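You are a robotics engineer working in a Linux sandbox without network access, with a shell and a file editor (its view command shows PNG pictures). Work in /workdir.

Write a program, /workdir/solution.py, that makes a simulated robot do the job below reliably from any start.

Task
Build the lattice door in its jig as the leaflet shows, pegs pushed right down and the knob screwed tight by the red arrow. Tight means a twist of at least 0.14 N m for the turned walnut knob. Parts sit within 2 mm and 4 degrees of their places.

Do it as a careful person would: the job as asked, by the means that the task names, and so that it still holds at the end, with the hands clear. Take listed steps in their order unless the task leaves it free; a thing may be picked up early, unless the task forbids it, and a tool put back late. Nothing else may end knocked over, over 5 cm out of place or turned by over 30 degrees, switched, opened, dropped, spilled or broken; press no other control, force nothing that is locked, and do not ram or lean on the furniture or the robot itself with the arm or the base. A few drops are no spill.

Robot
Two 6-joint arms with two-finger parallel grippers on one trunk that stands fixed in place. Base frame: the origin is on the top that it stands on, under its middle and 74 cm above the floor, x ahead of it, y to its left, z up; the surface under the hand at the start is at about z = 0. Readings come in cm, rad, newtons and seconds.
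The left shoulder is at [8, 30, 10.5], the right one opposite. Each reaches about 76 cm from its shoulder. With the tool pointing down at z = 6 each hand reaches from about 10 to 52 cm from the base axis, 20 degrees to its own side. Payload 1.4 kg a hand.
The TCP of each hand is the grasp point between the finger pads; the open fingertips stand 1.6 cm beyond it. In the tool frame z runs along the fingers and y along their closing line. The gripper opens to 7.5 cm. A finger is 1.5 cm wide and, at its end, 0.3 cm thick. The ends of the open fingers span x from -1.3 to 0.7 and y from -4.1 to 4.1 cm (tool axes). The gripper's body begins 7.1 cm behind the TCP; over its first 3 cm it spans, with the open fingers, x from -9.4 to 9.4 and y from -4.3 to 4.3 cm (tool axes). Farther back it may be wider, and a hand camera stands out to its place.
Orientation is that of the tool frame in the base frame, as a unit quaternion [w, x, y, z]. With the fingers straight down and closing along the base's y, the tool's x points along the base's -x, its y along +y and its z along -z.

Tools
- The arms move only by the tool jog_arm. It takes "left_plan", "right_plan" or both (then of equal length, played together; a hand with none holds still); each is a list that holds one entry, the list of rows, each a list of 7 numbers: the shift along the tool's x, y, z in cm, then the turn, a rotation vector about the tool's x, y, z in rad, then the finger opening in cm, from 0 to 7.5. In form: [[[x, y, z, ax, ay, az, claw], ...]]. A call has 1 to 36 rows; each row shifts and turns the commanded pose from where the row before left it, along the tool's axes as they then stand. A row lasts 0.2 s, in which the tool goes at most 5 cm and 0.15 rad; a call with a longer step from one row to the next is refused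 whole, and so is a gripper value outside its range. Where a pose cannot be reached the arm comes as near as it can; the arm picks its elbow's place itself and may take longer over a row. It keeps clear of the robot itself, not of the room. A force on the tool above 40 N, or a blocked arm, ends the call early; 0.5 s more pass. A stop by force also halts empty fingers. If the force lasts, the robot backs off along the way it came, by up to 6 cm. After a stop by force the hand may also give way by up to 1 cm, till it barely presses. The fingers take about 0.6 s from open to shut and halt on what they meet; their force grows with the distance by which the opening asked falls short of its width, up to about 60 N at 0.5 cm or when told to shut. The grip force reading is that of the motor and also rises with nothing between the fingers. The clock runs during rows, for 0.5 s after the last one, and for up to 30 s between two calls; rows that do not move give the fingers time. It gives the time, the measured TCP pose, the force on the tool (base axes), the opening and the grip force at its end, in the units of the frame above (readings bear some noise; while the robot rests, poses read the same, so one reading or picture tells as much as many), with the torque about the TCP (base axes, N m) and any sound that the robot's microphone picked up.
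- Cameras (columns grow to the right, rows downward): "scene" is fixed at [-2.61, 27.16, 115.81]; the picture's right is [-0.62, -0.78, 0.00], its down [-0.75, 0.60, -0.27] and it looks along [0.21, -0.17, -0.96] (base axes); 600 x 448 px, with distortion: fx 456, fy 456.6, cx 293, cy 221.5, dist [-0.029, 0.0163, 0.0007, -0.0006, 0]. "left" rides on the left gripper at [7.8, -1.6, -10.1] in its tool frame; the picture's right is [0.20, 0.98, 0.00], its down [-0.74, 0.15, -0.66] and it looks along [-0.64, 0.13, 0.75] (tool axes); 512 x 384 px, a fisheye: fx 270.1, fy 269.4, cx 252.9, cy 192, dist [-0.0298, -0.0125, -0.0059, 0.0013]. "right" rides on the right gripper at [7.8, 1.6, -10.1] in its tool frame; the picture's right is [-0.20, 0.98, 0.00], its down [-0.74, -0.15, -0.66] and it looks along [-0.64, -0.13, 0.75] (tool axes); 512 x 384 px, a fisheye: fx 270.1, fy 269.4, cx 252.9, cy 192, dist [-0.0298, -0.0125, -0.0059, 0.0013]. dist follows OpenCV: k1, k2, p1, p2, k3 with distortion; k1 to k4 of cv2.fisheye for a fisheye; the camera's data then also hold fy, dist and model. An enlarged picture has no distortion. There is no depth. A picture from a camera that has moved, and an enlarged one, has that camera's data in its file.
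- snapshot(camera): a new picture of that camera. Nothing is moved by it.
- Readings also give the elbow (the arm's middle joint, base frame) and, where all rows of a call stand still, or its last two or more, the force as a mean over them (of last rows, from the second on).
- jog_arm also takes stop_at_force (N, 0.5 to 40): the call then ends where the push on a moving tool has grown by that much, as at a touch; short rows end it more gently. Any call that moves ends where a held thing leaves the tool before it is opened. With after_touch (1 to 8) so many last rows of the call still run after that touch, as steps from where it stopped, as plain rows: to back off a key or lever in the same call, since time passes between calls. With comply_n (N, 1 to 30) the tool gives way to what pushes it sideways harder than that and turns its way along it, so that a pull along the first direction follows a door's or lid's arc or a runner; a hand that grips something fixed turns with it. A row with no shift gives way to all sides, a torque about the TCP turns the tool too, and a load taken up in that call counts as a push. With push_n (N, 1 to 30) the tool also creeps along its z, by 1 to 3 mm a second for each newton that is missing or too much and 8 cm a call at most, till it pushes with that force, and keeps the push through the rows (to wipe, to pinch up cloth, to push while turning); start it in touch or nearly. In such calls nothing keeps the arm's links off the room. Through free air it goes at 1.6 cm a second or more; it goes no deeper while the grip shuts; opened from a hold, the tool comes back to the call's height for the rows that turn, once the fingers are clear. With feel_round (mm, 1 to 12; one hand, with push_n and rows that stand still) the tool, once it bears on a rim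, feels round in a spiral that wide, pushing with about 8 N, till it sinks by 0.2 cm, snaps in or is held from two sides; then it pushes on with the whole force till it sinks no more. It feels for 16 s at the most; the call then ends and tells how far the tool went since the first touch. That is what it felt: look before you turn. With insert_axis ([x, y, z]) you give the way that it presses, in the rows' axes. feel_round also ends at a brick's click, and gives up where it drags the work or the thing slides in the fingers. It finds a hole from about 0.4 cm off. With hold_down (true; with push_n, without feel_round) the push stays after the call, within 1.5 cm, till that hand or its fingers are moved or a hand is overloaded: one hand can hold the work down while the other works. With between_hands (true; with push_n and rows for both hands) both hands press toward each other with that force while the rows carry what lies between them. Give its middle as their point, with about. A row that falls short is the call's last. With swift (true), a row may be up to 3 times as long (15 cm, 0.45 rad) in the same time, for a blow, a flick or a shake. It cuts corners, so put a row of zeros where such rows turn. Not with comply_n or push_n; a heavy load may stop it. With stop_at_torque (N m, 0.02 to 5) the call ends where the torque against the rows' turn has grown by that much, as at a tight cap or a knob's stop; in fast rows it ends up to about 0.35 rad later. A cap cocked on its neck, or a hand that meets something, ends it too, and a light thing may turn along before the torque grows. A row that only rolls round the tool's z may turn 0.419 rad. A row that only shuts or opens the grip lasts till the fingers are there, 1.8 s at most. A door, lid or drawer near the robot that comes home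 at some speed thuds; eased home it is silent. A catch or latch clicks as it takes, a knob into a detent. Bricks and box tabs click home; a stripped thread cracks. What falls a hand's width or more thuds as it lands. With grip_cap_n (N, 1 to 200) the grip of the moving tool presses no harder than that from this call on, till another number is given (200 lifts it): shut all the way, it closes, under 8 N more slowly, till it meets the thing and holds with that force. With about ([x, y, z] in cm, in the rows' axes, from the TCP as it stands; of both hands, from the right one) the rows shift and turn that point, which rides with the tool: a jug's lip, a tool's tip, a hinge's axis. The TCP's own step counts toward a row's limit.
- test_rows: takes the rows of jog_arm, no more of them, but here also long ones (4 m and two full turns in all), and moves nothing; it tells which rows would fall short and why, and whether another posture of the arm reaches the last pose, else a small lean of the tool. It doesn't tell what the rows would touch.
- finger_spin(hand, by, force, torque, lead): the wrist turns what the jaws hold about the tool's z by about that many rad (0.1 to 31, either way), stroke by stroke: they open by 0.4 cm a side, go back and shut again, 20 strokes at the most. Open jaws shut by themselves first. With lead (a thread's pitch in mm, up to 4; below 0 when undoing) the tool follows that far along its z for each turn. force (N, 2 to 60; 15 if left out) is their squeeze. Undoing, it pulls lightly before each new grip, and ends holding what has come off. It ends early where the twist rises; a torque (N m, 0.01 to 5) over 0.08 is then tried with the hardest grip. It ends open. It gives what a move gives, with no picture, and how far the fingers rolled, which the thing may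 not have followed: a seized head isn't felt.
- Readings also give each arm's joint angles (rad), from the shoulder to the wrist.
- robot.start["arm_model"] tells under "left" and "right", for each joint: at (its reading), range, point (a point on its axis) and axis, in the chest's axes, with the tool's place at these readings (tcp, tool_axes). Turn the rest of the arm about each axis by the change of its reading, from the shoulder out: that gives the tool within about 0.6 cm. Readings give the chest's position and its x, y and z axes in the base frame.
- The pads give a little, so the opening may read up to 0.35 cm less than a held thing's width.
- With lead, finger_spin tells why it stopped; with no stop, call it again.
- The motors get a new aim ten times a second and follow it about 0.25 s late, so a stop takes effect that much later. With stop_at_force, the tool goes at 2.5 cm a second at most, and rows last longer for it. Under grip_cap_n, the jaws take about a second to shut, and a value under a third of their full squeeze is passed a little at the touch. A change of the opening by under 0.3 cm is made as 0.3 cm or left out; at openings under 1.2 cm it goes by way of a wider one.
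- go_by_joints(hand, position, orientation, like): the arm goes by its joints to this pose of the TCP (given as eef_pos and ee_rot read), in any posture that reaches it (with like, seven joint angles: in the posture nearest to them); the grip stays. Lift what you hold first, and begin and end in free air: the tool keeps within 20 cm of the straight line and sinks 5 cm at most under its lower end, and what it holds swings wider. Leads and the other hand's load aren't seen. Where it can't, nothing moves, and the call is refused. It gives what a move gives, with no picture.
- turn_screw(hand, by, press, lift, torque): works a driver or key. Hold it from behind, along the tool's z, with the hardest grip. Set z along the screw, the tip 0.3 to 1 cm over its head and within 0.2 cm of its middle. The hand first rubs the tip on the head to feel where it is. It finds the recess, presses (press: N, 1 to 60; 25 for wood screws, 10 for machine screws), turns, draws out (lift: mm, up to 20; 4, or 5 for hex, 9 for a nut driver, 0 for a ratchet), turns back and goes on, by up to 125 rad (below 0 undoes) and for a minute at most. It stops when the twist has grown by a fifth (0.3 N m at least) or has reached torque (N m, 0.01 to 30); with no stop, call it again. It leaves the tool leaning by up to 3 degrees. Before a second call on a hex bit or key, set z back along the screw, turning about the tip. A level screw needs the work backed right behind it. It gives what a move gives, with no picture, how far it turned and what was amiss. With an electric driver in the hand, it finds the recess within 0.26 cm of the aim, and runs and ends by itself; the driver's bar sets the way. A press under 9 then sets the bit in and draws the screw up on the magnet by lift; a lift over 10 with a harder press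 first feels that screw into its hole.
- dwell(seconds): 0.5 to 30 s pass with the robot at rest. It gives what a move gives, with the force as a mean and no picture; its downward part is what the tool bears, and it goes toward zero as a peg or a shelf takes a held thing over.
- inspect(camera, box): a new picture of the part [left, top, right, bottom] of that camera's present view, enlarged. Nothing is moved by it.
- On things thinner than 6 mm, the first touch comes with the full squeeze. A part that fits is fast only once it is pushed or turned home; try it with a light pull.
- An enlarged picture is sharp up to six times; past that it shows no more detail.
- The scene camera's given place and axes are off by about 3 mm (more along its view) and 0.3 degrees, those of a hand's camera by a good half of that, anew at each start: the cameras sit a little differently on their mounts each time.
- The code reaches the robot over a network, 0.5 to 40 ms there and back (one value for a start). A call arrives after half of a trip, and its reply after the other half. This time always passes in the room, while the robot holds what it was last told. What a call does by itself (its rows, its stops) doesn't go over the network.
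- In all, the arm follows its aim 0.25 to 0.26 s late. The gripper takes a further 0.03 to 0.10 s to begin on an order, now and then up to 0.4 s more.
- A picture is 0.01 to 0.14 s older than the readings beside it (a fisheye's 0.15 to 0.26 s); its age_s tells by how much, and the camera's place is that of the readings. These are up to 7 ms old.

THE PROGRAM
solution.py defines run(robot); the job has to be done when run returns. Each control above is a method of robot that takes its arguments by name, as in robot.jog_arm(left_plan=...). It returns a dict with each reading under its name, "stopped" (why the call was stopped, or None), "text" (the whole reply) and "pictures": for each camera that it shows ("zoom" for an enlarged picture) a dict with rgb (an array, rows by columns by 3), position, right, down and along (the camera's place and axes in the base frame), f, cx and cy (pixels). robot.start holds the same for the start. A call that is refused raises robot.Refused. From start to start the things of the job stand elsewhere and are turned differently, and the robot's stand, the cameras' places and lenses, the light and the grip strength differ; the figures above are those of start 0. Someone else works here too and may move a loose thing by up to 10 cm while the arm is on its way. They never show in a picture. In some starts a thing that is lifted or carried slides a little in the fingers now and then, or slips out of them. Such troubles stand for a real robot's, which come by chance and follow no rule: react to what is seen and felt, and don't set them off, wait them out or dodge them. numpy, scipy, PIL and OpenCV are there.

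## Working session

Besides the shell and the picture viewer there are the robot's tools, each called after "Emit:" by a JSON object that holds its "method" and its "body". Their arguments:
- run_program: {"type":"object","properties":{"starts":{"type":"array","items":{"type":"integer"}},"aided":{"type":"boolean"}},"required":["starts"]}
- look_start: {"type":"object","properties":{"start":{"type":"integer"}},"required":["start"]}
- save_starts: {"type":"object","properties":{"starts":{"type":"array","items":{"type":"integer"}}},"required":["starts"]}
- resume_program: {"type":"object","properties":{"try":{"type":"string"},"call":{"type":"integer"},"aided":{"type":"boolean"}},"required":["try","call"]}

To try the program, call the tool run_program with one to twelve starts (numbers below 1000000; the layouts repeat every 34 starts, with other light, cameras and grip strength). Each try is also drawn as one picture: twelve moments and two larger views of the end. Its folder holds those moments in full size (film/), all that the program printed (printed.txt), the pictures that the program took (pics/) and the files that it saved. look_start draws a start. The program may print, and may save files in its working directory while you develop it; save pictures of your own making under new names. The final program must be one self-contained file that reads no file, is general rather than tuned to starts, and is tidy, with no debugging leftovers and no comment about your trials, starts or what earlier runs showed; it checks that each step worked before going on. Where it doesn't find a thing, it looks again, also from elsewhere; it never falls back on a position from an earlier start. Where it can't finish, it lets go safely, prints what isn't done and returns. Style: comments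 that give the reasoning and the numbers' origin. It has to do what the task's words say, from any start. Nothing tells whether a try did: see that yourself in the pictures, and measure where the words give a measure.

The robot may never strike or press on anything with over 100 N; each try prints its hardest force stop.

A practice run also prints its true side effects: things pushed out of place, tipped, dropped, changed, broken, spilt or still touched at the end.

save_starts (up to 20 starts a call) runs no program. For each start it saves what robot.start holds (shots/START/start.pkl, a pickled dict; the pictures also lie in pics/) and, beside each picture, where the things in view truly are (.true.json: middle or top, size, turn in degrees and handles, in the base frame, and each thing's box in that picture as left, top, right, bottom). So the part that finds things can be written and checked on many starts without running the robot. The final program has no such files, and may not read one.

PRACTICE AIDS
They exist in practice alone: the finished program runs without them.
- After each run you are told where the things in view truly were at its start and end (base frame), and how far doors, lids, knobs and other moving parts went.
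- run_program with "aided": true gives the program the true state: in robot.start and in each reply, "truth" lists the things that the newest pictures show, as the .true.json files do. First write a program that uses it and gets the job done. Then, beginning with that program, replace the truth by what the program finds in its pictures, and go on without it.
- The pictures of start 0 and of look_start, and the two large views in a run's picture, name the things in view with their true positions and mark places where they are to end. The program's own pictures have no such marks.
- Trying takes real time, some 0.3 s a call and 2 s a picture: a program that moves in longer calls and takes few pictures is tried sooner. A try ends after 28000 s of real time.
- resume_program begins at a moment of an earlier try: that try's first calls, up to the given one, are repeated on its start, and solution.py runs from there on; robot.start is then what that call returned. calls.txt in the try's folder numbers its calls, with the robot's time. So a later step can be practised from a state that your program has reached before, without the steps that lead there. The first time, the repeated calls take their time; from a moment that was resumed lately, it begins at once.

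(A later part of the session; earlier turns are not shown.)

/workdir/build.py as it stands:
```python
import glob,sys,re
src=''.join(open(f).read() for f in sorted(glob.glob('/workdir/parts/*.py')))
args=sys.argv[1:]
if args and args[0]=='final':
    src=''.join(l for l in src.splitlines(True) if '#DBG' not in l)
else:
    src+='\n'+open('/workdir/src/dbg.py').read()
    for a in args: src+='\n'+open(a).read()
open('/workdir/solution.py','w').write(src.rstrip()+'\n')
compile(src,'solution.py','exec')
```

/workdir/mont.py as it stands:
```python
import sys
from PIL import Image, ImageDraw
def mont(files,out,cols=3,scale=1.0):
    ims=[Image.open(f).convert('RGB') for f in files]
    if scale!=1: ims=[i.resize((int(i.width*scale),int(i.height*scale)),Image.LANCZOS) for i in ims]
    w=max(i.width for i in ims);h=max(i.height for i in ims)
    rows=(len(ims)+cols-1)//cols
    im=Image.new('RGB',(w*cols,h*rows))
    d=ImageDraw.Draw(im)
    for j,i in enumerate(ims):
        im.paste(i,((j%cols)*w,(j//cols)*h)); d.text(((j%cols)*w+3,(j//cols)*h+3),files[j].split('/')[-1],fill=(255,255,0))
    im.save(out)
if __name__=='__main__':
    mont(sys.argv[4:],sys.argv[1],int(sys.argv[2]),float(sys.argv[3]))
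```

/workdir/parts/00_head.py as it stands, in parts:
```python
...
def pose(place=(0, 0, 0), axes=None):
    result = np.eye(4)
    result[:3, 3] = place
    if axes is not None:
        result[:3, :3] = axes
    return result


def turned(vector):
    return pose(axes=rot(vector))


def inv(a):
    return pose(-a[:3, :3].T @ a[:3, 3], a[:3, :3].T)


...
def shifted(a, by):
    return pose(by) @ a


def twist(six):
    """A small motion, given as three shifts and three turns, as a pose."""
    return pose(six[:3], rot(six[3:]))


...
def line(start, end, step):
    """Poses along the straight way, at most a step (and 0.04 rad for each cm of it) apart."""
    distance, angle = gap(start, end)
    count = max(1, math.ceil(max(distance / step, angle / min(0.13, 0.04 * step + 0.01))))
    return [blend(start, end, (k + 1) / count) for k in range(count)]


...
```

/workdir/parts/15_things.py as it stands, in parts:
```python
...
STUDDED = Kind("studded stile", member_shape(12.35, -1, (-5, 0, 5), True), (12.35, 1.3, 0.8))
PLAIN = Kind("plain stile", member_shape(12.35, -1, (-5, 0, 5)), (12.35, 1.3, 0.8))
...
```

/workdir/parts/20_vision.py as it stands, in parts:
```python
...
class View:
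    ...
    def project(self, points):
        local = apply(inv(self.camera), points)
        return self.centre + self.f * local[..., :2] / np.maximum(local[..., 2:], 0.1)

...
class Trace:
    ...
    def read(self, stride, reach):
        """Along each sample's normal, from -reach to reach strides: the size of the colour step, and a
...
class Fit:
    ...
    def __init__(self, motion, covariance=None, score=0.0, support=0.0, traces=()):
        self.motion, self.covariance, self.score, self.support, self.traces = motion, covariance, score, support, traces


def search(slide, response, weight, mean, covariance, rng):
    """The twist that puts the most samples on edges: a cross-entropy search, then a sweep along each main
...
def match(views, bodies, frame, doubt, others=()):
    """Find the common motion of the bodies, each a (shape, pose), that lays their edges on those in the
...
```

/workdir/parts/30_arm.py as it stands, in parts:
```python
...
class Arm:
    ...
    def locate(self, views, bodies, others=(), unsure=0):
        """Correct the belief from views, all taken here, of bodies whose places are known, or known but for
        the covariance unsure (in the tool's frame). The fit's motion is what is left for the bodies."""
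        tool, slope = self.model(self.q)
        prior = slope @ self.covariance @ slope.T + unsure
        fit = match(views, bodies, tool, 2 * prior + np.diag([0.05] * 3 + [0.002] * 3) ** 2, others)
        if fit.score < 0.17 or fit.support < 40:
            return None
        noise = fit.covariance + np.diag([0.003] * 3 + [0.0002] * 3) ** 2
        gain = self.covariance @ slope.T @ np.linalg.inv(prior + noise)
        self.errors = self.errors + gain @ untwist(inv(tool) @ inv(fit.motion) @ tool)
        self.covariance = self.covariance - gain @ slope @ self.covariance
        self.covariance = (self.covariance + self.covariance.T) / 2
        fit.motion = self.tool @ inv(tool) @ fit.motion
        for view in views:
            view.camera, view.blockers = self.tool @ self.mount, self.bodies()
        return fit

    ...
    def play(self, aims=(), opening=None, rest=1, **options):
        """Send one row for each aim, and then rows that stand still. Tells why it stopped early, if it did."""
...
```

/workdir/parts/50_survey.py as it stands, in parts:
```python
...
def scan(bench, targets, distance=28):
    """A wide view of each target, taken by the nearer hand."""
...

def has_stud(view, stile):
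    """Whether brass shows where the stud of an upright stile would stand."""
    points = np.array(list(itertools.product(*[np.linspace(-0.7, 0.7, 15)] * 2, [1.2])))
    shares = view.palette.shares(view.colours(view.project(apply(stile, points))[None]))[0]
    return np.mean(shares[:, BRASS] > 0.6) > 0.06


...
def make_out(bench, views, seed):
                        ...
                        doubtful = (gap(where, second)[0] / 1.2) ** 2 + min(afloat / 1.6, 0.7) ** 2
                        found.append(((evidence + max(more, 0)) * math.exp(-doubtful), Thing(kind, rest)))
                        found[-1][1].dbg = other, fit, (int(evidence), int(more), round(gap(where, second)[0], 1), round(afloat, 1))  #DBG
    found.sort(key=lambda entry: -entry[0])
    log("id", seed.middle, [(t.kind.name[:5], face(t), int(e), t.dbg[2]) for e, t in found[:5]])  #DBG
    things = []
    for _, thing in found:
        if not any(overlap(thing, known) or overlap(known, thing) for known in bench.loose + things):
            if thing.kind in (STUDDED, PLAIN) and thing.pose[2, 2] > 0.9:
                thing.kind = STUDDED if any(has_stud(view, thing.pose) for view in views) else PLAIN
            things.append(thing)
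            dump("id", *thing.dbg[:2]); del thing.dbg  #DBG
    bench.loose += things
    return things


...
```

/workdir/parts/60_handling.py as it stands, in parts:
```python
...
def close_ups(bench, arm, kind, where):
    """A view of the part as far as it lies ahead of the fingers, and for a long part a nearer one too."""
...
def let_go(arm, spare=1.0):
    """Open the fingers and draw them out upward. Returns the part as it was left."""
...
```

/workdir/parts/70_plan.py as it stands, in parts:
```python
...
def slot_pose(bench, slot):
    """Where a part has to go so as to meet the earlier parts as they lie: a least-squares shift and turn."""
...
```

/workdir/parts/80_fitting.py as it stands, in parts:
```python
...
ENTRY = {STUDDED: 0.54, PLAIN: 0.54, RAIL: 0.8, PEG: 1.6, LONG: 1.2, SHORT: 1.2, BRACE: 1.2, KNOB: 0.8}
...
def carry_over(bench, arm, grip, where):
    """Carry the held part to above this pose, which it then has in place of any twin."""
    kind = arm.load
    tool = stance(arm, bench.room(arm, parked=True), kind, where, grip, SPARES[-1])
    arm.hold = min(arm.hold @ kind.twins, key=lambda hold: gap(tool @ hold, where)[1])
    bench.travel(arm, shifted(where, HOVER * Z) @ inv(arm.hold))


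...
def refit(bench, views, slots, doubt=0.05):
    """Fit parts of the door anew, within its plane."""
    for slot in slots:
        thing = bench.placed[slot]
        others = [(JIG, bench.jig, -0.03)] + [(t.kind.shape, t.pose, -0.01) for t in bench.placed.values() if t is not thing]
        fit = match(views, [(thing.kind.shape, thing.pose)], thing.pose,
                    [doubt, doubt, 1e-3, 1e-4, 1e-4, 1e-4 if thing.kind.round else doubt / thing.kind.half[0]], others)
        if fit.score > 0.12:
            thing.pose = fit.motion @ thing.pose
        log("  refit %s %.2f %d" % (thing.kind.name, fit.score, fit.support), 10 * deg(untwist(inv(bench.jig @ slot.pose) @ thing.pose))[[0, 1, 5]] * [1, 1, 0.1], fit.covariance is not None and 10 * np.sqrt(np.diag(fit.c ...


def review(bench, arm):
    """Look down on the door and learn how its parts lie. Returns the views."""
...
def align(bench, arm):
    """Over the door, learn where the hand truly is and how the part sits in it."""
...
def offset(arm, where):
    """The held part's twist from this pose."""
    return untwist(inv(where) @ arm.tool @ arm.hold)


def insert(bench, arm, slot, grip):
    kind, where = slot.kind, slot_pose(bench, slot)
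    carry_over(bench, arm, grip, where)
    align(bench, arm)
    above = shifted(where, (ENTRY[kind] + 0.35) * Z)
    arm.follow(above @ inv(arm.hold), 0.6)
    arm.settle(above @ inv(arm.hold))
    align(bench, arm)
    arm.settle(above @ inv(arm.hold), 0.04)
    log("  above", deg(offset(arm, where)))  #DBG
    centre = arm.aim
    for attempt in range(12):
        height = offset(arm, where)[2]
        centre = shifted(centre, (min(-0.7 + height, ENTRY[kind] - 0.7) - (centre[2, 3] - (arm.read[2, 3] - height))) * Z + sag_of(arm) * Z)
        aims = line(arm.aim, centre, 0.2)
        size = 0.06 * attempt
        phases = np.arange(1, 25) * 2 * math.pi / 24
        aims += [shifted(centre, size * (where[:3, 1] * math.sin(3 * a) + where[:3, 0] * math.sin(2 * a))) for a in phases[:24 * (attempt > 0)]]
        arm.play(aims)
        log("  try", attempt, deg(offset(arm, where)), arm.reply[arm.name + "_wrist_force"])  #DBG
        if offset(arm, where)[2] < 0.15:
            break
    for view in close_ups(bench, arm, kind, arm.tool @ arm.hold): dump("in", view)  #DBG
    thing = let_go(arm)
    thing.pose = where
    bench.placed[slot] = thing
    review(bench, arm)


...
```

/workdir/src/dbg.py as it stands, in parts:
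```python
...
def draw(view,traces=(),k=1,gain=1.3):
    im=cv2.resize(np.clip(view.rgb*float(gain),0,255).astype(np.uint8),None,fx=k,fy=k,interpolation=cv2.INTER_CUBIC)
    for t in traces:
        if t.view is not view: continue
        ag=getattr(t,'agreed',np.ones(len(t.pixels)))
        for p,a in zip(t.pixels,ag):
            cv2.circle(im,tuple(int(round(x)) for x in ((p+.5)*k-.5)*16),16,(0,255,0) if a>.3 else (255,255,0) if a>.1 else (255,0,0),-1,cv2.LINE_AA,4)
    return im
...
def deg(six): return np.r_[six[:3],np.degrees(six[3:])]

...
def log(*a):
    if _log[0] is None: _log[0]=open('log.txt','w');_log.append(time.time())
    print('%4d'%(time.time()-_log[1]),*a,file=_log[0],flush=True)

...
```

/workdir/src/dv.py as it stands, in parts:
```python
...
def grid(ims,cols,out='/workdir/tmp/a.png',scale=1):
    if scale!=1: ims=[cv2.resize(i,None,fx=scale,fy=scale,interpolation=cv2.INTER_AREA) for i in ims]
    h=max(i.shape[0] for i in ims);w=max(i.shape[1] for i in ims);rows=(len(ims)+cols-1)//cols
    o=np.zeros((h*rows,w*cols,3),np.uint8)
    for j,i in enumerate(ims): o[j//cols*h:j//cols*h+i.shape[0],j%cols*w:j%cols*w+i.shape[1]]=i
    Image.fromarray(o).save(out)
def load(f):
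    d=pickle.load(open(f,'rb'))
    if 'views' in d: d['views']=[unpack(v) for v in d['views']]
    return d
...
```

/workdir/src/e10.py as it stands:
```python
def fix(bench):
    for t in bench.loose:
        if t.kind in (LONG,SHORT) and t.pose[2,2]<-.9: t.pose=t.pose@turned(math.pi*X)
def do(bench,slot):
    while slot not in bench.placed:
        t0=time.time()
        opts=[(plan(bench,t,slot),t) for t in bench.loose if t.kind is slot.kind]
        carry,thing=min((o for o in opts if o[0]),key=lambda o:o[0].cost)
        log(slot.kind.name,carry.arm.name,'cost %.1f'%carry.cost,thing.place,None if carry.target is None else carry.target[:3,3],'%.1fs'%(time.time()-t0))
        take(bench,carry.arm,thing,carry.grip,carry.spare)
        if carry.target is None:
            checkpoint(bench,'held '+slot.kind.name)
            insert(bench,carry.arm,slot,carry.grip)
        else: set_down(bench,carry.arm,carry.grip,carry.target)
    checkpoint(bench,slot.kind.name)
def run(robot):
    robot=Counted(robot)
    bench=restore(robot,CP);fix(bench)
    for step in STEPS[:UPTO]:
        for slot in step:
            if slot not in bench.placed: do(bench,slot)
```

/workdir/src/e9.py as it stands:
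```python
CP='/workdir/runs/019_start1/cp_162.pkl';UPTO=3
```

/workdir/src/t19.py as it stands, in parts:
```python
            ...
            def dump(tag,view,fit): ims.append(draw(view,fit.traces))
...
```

```bash
cd /workdir && cat runs/020_start1/log.txt | cut -c1-200; ls runs/020_start1/*review* | tail -4
```

```text
   0 studded stile left cost 0.1 [34.123 31.979  0.8  ] None 0.3s
   1   sight 0.69 320 [ 0.051  0.015 -0.005 -0.047 -0.124  0.076] arm [-0.006 -0.005  0.059]
   3   sight 0.72 297 [-0.044  0.004 -0.013  0.076  0.093  0.004] arm [ 0.066 -0.013  0.057]
   4   grasp miss [-0.011  0.048 -0.033  0.119  0.089 -0.102] sag [-0.084  0.005 -0.252] [2.1, -0.3, 0.8]
   4   width 2.5 2.6 57.2
   6   hold 0.69 215 [-0.107 -0.05  -0.149 -0.422 -0.023 -0.042] sd [0.004 0.004 0.013 0.213 0.106 0.035]
   6 CHECKPOINT 174 held studded stile
  10   align 0.74 382 [ 0.061  0.164 -0.057] [0.009 0.009 0.015 0.055 0.063 0.023]
  10   hold 0.64 202 [-0.014  0.044  0.031  0.178  0.178 -0.036] sd [0.004 0.004 0.017 0.198 0.141 0.037]
  12   align 0.74 273 [-0.043 -0.014  0.01 ] [0.007 0.006 0.011 0.051 0.077 0.027]
  12   hold 0.60 202 [ 0.001 -0.001  0.013  0.05   0.064  0.028] sd [0.004 0.004 0.017 0.187 0.145 0.043]
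  13   above [ 0.02  -0.01   0.927  0.174  0.018  0.051]
  14   try 0 [ 0.098  0.09   0.46   0.118 -0.103  0.002] [-0.1, -0.5, 1.2]
  16   try 1 [ 0.162  0.041  0.192  0.191 -0.023 -0.115] [0.3, -0.1, -0.3]
  19   try 2 [ 0.231  0.092 -0.011  0.194 -0.189 -0.292] [1.4, -0.6, 0.2]
  25   review 0.70 646
  25   refit studded stile 0.64 517 [-0.063 -0.579 -0.243] [0.045 0.021]
  25 CHECKPOINT 195 studded stile
  25 plain stile left cost 0.1 [34.171 37.861  0.8  ] None 0.3s
  28   sight 0.85 287 [ 0.029 -0.05  -0.003  0.142 -0.019  0.007] arm [-0.003  0.002  0.025]
  30   sight 0.83 257 [ 0.007 -0.005  0.001 -0.002 -0.007 -0.019] arm [-0.008  0.007 -0.004]
  31   grasp miss [ 0.096 -0.057  0.054 -0.084  0.084 -0.037] sag [-0.046  0.09  -0.367] [0.5, -0.1, -0.3]
  31   width 2.5 2.6 57.5
  33   hold 0.79 161 [-0.021 -0.012 -0.    -0.145  0.182  0.023] sd [0.004 0.004 0.017 0.229 0.144 0.038]
  33 CHECKPOINT 207 held plain stile
  37   align 0.76 565 [0.037 0.026 0.042] [0.009 0.015 0.023 0.091 0.047 0.023]
  37   hold 0.69 162 [-0.023  0.026  0.022 -0.258 -0.622  0.162] sd [0.006 0.005 0.019 0.221 0.25  0.057]
  41   align 0.75 322 [-0.038 -0.04  -0.045] [0.008 0.014 0.03  0.129 0.058 0.024]
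  41   hold 0.74 161 [ 0.011 -0.014  0.012  0.307  0.822 -0.2  ] sd [0.004 0.004 0.017 0.202 0.137 0.039]
  43   above [-0.028  0.048  0.796 -0.154  0.211 -0.025]
  43   try 0 [-0.046  0.074  0.486  0.076  0.142 -0.005] [0.1, -0.2, -0.1]
  46   try 1 [ 0.082  0.175  0.128  0.393 -0.004 -0.057] [-0.7, -0.3, -1.4]
  51   review 0.75 374
  51   refit studded stile 0.70 370 [-0.003 -0.214 -0.207] [0.034 0.019]
  51   refit plain stile 0.70 387 [ 0.539 -0.405 -0.082] [0.036 0.017]
  51 CHECKPOINT 233 plain stile
  52 rail left cost 0.1 [22.241 58.508  0.8  ] None 0.7s
  54   sight 0.78 231 [-0.062  0.141  0.022  0.172 -0.22   0.214] arm [ 0.012  0.002 -0.164]
  56   sight 0.72 234 [-0.008 -0.026  0.001 -0.016 -0.327 -0.154] arm [-0.029  0.016  0.023]
  57   grasp miss [-0.014 -0.061 -0.097 -0.09  -0.283  0.032] sag [-0.125  0.038 -0.381] [0.5, -1.4, 0.6]
  57   width 2.5 2.6 57.3
  59   hold 0.72 172 [-0.079 -0.113 -0.086  0.253  0.098  0.084] sd [0.005 0.005 0.015 0.281 0.156 0.05 ]
  59 CHECKPOINT 245 held rail
  64   align 0.79 757 [-0.004 -0.049 -0.034] [0.007 0.007 0.01  0.044 0.046 0.02 ]
  64   hold 0.78 171 [ 0.074  0.102  0.01  -0.193  0.091  0.046] sd [0.004 0.004 0.014 0.207 0.151 0.047]
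  67   align 0.70 439 [-0.048 -0.007 -0.007] [0.006 0.007 0.016 0.063 0.07  0.024]
  67   hold 0.77 172 [ 0.     0.006  0.007  0.077  0.058 -0.071] sd [0.004 0.005 0.015 0.205 0.155 0.047]
  69   above [-0.005 -0.018  1.201 -0.201  0.105  0.135]
  69   try 0 [ 0.177 -0.063  0.773 -0.442 -0.249  0.13 ] [0.4, -0.4, 0.6]
  72   try 1 [ 0.175 -0.038  0.715 -0.542 -0.582  0.035] [-0.3, -0.5, 0.8]
  75   try 2 [ 0.173 -0.071  0.732 -0.549 -0.471 -0.072] [0.3, -0.8, 1.2]
  79   try 3 [ 0.27  -0.008  0.69  -0.552 -0.584  0.011] [-1.6, -0.6, -0.2]
  82   try 4 [ 0.337 -0.112  0.672 -0.776 -0.812  0.03 ] [-1.3, -0.7, 0.1]
  85   try 5 [ 0.296 -0.083  0.677 -0.668 -0.7    0.15 ] [-1.2, 1.7, 0.1]
  88   try 6 [ 0.145  0.03   0.539 -0.341 -0.477  0.078] [-5.0, 3.5, -1.3]
  92   try 7 [ 0.056  0.005  0.332 -0.251 -0.147 -0.004] [-1.4, 0.4, -0.9]
  97   try 8 [ 0.07  -0.001  0.095 -0.357 -0.252  0.102] [0.6, -1.0, 0.5]
 102   review 0.82 733
 102   refit studded stile 0.51 467 [-0.543 -0.381 -0.176] [0.062 0.02 ]
 102   refit plain stile 0.76 780 [ 0.671 -0.56  -0.01 ] [0.041 0.019]
 102   refit rail 0.64 391 [-0.567 -0.398  0.247] [0.048 0.033]
 102 CHECKPOINT 276 rail
 103 rail left cost 0.1 [35.712 45.011  0.8  ] None 0.2s
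 105   sight 0.87 256 [-0.029  0.022  0.006 -0.365  0.128 -0.047] arm [-0.003 -0.001 -0.02 ]
 106   sight 0.85 259 [-0.008  0.013 -0.006  0.016  0.005 -0.051] arm [-0.008  0.013  0.023]
 107   grasp miss [ 0.05   0.047 -0.026 -0.099 -0.155 -0.142] sag [ 0.013 -0.052 -0.323] [-0.4, -0.3, 1.1]
 108   width 2.5 2.6 57.0
 110   hold 0.76 174 [-0.062 -0.021 -0.023  0.242 -0.232 -0.019] sd [0.004 0.005 0.021 0.28  0.198 0.048]
 110 CHECKPOINT 288 held rail
 113   align 0.76 713 [ 0.025 -0.003  0.053] [0.008 0.008 0.007 0.06  0.057 0.02 ]
 113   hold 0.69 175 [-0.009  0.014  0.029 -0.141  0.527  0.003] sd [0.004 0.005 0.02  0.229 0.196 0.045]
 116   align 0.73 473 [-0.012 -0.072  0.014] [0.005 0.006 0.008 0.063 0.057 0.022]
 116   hold 0.59 174 [ 0.008  0.003 -0.035  0.044 -0.355 -0.06 ] sd [0.004 0.005 0.022 0.239 0.214 0.052]
 118   above [-0.003 -0.006  1.074  0.258 -0.103 -0.036]
 119   try 0 [-0.019 -0.018  0.542  0.247  0.344 -0.023] [-0.6, -0.5, -0.5]
 122   try 1 [ 0.014 -0.028  0.279  0.361  0.129 -0.036] [-0.8, -0.2, -0.3]
 125   try 2 [-0.009  0.009  0.066  0.472  0.245 -0.03 ] [0.3, -0.5, -0.1]
 129   review 0.85 713
 130   refit studded stile 0.49 434 [-0.538 -0.572 -0.034] [0.073 0.02 ]
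 130   refit plain stile 0.77 670 [ 0.46  -0.667 -0.023] [0.049 0.019]
 130   refit rail 0.67 385 [-0.513 -0.44   0.243] [0.046 0.034]
 130   refit rail 0.66 544 [-0.532 -0.578 -0.071] [0.041 0.022]
 130 CHECKPOINT 313 rail
runs/020_start1/d0061_review.jpg
runs/020_start1/d0062_review.jpg
runs/020_start1/d0063_review.jpg
runs/020_start1/d0064_review.jpg
```

```bash
cd /workdir && python3 mont.py tmp/a.png 2 1 runs/020_start1/d006[1-4]_review.jpg
```

```text
(no output)
```

View /workdir/tmp/a.png

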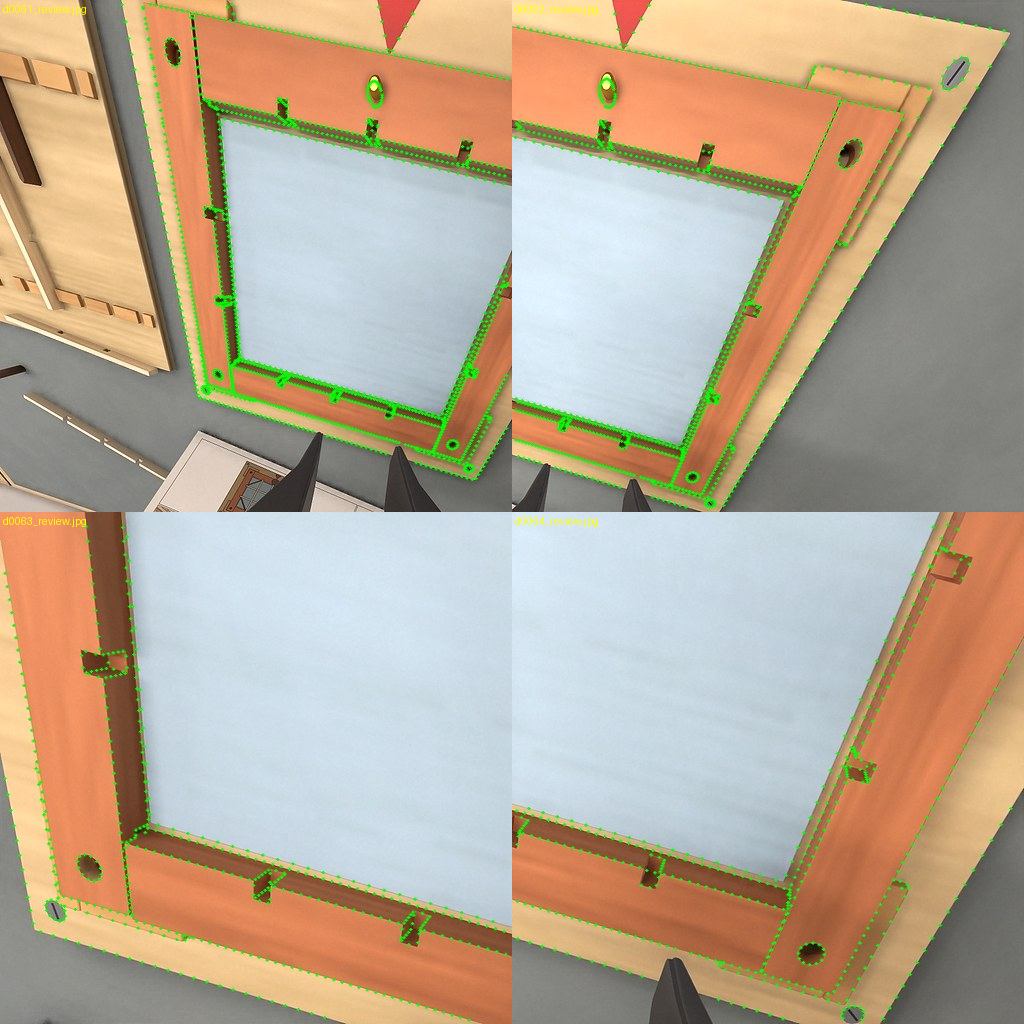

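```bash
cd /workdir && python3 - <<'E'
p='parts/80_fitting.py';s=open(p).read()
a=s.index('def insert(');s=s[:a]+'''def steer(arm, where, height, gain=0.8, **options):
    """Sink to this height over a pose, and make up for part of the error across as well. While the joints keep
    turning the same way their friction stays the same, so the tool comes down straight."""
    miss = offset(arm, where)
    goal = where @ twist(np.append([(1 - gain) * miss[0], (1 - gain) * miss[1], height], (1 - gain) * miss[3:]))
    return arm.play(line(arm.aim, arm.aim @ inv(arm.tool) @ goal @ inv(arm.hold), 0.4), **options)


def insert(bench, arm, slot, grip):
    kind, where = slot.kind, slot_pose(bench, slot)
    entry = ENTRY[kind]
    carry_over(bench, arm, grip, where)
    align(bench, arm)
    for height in (1.5, 0.9):
        steer(arm, where, entry + height, 1)
        log("  steer", deg(offset(arm, where)))  #DBG
    align(bench, arm)
    for height in (0.6, 0.35, 0.15):
        steer(arm, where, entry + height)
        log("  steer", deg(offset(arm, where)))  #DBG
    band = arm.aim[2, 3] - arm.read[2, 3]
    steer(arm, where, entry - 0.4)
    log("  enter", deg(offset(arm, where)), band, arm.reply[arm.name + "_wrist_force"])  #DBG
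    centre = arm.aim
    for attempt in range(1, 12):
        height = offset(arm, where)[2]
        if height < 0.12:
            break
        inside = height < entry - 0.25
        centre = shifted(centre, (arm.read[2, 3] + band - (0.8 if inside else 0.4) - centre[2, 3]) * Z)
        aims = line(arm.aim, centre, 0.2)
        size = 0.04 * attempt + 0.06
        phases = np.arange(1, 31) * 2 * math.pi / 30
        aims += [shifted(centre, size * (where[:3, 1] * math.sin(3 * a) + where[:3, 0] * math.sin(2 * a))) for a in phases[:30 * (attempt > 1 or not inside)]]
        arm.play(aims)
        log("  try", attempt, deg(offset(arm, where)), arm.reply[arm.name + "_wrist_force"])  #DBG
    for view in close_ups(bench, arm, kind, arm.tool @ arm.hold): dump("in", view)  #DBG
    thing = let_go(arm)
    thing.pose = where
    bench.placed[slot] = thing
    review(bench, arm)


'''
open(p,'w').write(s)
p='parts/50_survey.py';s=open(p).read()
open(p,'w').write(s)
E
sed -i 's/^        if thing.kind.round else doubt/&/' parts/80_fitting.py
sed -i 's/^        log("  refit/        if slot is list(bench.placed)[-1] or fit.score < 0.3 or gap(fit.motion, np.eye(4))[1] > 0.003: log("  refit/' parts/80_fitting.py
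echo "CP='/workdir/runs/020_start1/cp_313.pkl';UPTO=6" > src/e9.py; python3 build.py src/e10.py src/e9.py; tail -3 runs/020_start1/calls.txt
```

```text
311 548.8 s inspect
312 548.9 s inspect
313 548.9 s inspect
```

Emit:
{"method": "resume_program", "body": {"try": "020_start1", "call": 313}}

```text
start 1: the program crashed; ended at 542 s after 3 calls; force stops 0; side effects: none; picture: runs/021_start1/film.png
truly, at the start (base frame, cm): studded cherry stile middle [33.9, 31.1, 1.2], turned -1.0 degrees; cherry door rail middle [35.8, 44.0, 0.8], turned 176.0 degrees; plain cherry stile middle [34.1, 36.9, 0.8], turned -7.0 degrees; cherry door rail middle [22.6, 57.8, 0.8], turned 65.0 degrees; long lattice bar middle [58.0, -19.5, 0.6], turned -112.0 degrees; long lattice bar middle [14.1, -3.2, 0.6], turned -62.0 degrees; short lattice bar middle [30.2, -39.7, 1.1], turned -82.0 degrees; short lattice bar middle [33.5, -16.5, 1.5], turned 0.0 degrees; short lattice bar middle [44.2, -15.2, 1.5], turned 84.0 degrees; pointed walnut brace middle [29.3, -13.6, 1.5], turned -180.0 degrees; walnut peg middle [33.1, -26.9, 2.3], turned -8.0 degrees; pointed walnut brace middle [28.3, -27.3, 1.5], turned 0.0 degrees; walnut peg middle [35.8, -31.5, 2.3], turned -90.0 degrees; pointed walnut brace middle [35.0, -21.3, 1.5], turned 178.0 degrees; walnut peg middle [50.9, -36.1, 1.4], turned -74.0 degrees; pointed walnut brace middle [18.8, -41.4, 0.6], turned 144.0 degrees
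truly, at the end (base frame, cm): studded cherry stile middle [25.5, 12.0, 2.4], turned -90.0 degrees; cherry door rail middle [35.8, 44.0, 0.8], turned 176.0 degrees; plain cherry stile middle [35.8, 31.5, 0.8], turned 8.0 degrees; cherry door rail middle [22.6, 57.8, 0.8], turned 65.0 degrees; long lattice bar middle [58.0, -19.5, 0.6], turned -112.0 degrees; long lattice bar middle [14.1, -3.2, 0.6], turned -62.0 degrees; short lattice bar middle [30.2, -39.7, 1.1], turned -82.0 degrees; short lattice bar middle [33.5, -16.5, 1.5], turned 0.0 degrees; short lattice bar middle [44.2, -15.2, 1.5], turned 84.0 degrees; pointed walnut brace middle [29.3, -13.6, 1.5], turned -180.0 degrees; walnut peg middle [33.1, -26.9, 2.3], turned -8.0 degrees; pointed walnut brace middle [28.3, -27.3, 1.5], turned 0.0 degrees; walnut peg middle [35.8, -31.5, 2.3], turned -90.0 degrees; pointed walnut brace middle [35.0, -21.3, 1.5], turned 178.0 degrees; walnut peg middle [50.9, -36.1, 1.4], turned -74.0 degrees; pointed walnut brace middle [18.8, -41.4, 0.6], turned 144.0 degrees
Traceback (most recent call last):
  File "solution.py", line 1888, in run
    if slot not in bench.placed: do(bench,slot)
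                                 ~~^^^^^^^^^^^^
  File "solution.py", line 1877, in do
    take(bench,carry.arm,thing,carry.grip,carry.spare)
    ~~~~^^^^^^^^^^^^^^^^^^^^^^^^^^^^^^^^^^^^^^^^^^^^^^
  File "solution.py", line 1583, in take
    sight(bench, arm, thing, 0.4)
    ~~~~~^^^^^^^^^^^^^^^^^^^^^^^^
  File "solution.py", line 1544, in sight
    raise Trouble(f"the {thing.kind.name} is not where it was")
<run_path>.Trouble: the peg is not where it was
```

```bash
cd /workdir && cat runs/021_start1/log.txt | cut -c1-200; ls runs/021_start1/; cat runs/021_start1/calls.txt | tail -5; cp runs/021_start1/d0001_sight.jpg tmp/a.jpg
```

```text
   0 peg right cost 0.0 [ 36.854 -30.937   2.32 ] None 0.5s
calls.txt
d0001_sight.jpg
film
film.png
log.txt
pics
printed.txt
solution.py
312 537.9 s inspect
313 538.0 s inspect
314 539.6 s jog_arm
315 541.8 s jog_arm
316 541.8 s inspect
```

View /workdir/tmp/a.jpg

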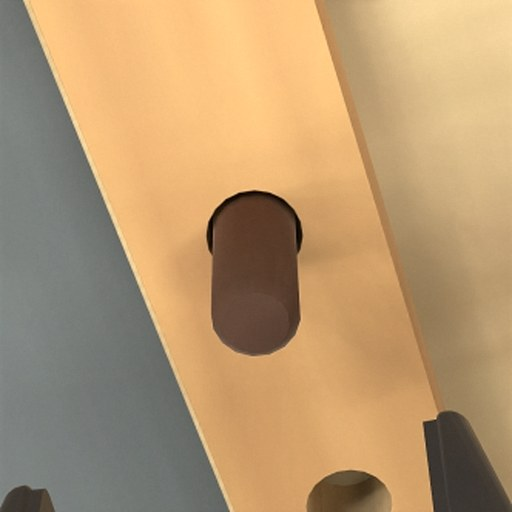

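```bash
cd /workdir && python3 - <<'E'
p='parts/50_survey.py';s=open(p).read()
s=s.replace('''def has_stud(view, stile):''','''def right_way_round(views, kind, where, others):
    """A long part fills the same box after a half turn about any axis. With the pose held fast, the edges that
    these four share count alike, and the notches and laps decide."""
    turns, merits = [np.eye(4)] + [turned(math.pi * axis) for axis in (X, Y, Z)], np.zeros(4)
    for view in views:
        fitted = match([view], [(kind.shape, where)], where, [0.15, 0.15, 0.15, 0.02, 0.01, 0.01], others).motion @ where
        for k, turn in enumerate(turns):
            fit = match([view], [(kind.shape, fitted @ turn)], where, [0.02] + [1e-3] * 2 + [1e-4] * 3, others)
            merits[k] += sum((trace.agreed - np.where(trace.outline, 0.3, 0.15)) @ trace.length for trace in fit.traces)
    log("   round", kind.name, merits.astype(int))  #DBG
    return where @ turns[merits.argmax()]


def has_stud(view, stile):''')
s=s.replace('''            if thing.kind in (STUDDED, PLAIN) and thing.pose[2, 2] > 0.9:''','''            if thing.kind.half[0] > 5:
                thing.pose = right_way_round(views, thing.kind, thing.pose, others)
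            if thing.kind in (STUDDED, PLAIN) and thing.pose[2, 2] > 0.9:''')
open(p,'w').write(s)
p='parts/30_arm.py';s=open(p).read()
s=s.replace("if fit.score < 0.17 or fit.support < 40:","if not fit.sound:")
open(p,'w').write(s)
p='parts/20_vision.py';s=open(p).read()
s=s.replace('''support, traces

''','''support, traces
        self.sound = score > 0.16 + 4 / (support + 1)  # few samples agree by chance more easily

''')
open(p,'w').write(s)
E
python3 src/t19.py redo runs/019_start0 runs/019_start1 runs/019_start2; grep round tmp/id.log
```

```text
0 [1, 0, 2, 2, 3, 4, 4, 1] rms [0.118 0.155 0.005] 
     MISS plain stile[36.3, 42.4, 0.8]
     +knob+z[ 24.5 -25.8   2.1]
     +peg+z[ 40.  -20.6   2.3]
1 [1, 1, 2, 2, 3, 4, 4, 0] rms [0.16  0.189 0.088] 
     long bar[58.0, -19.5, 0.6] tilt0 as long bar-y e[-0.2 -0.  -0.3]
     +peg+z[ 51.7 -27.3   1.4]
2 [1, 1, 2, 2, 3, 4, 3, 1] rms [0.126 0.217 0.006] 
     +knob+z[ 11.5 -16.8   1.2]
   round short bar [457 533 533 457]
   round short bar [417 458 458 417]
   round long bar [614 535 535 614]
   round short bar [1395 1210 1210 1395]
   round long bar [1285 1152 1152 1285]
   round studded stile [1761  949  992 1553]
   round rail [1597  604  611 1417]
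   round rail [1656  615  660 1448]
   round short bar [1361 1200 1200 1361]
   round short bar [520 622 622 520]
   round short bar [829 738 738 829]
   round long bar [205 255 255 205]
   round long bar [1207 1100 1100 1207]
   round studded stile [1718  929  966 1510]
   round plain stile [1827  992 1030 1619]
   round rail [1649  619  615 1478]
   round rail [1655  690  710 1483]
   round short bar [465 380 380 465]
   round short bar [511 424 424 511]
   round long bar [660 586 586 660]
   round long bar [1189 1047 1047 1189]
   round short bar [1269 1115 1115 1269]
   round studded stile [1357  728  780 1167]
   round studded stile [1163  592  621 1009]
   round rail [1276  567  547 1157]
   round rail [1280  437  428 1131]
```

```bash
cd /workdir && python3 src/t19.py redo runs/019_start1 >/dev/null; grep -A1 "^id \[ *5[6-9]" tmp/id.log | sed 's/np.float64//g'; cat > src/t21.py <<'E'
exec(open('/workdir/src/dv.py').read())
d=load(sys.argv[1]+'/scan.pkl');ims=[]
P=np.array([float(sys.argv[2]),float(sys.argv[3])])
for v in d['views']:
    if v.seed and np.linalg.norm(v.seed[1][:2]-P)<4: ims.append(draw(v,gain=1.1));print(v.camera[:3,3])
for k in d['scan']:
    v=d['views'][k]
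    if len(sys.argv)>4 and v.inside(v.project(np.r_[P,1])): ims.append(draw(v,gain=1.1))
grid(ims,2)
E
python3 src/t21.py runs/019_start1 58 -19
```

```text
id [ 58.603 -18.669   0.6  ] [('long ', '-y', 1608, (884, 942, 0.3, (0.4))), ('long ', '+z', 1596, (1090, 1043, 0.1, (0.9))), ('long ', '+z', 1585, (1040, 1077, 0.1, (0.9))), ('long ', '+y', 1551, (886, 966, 0.2, (0.6))), ('long ', '-z', 1391, (948, 923, 0.2, (0.8)))]
   round long bar [205 255 255 205]
[ 46.092 -17.305  20.088]
[ 47.234 -23.958  20.285]
```

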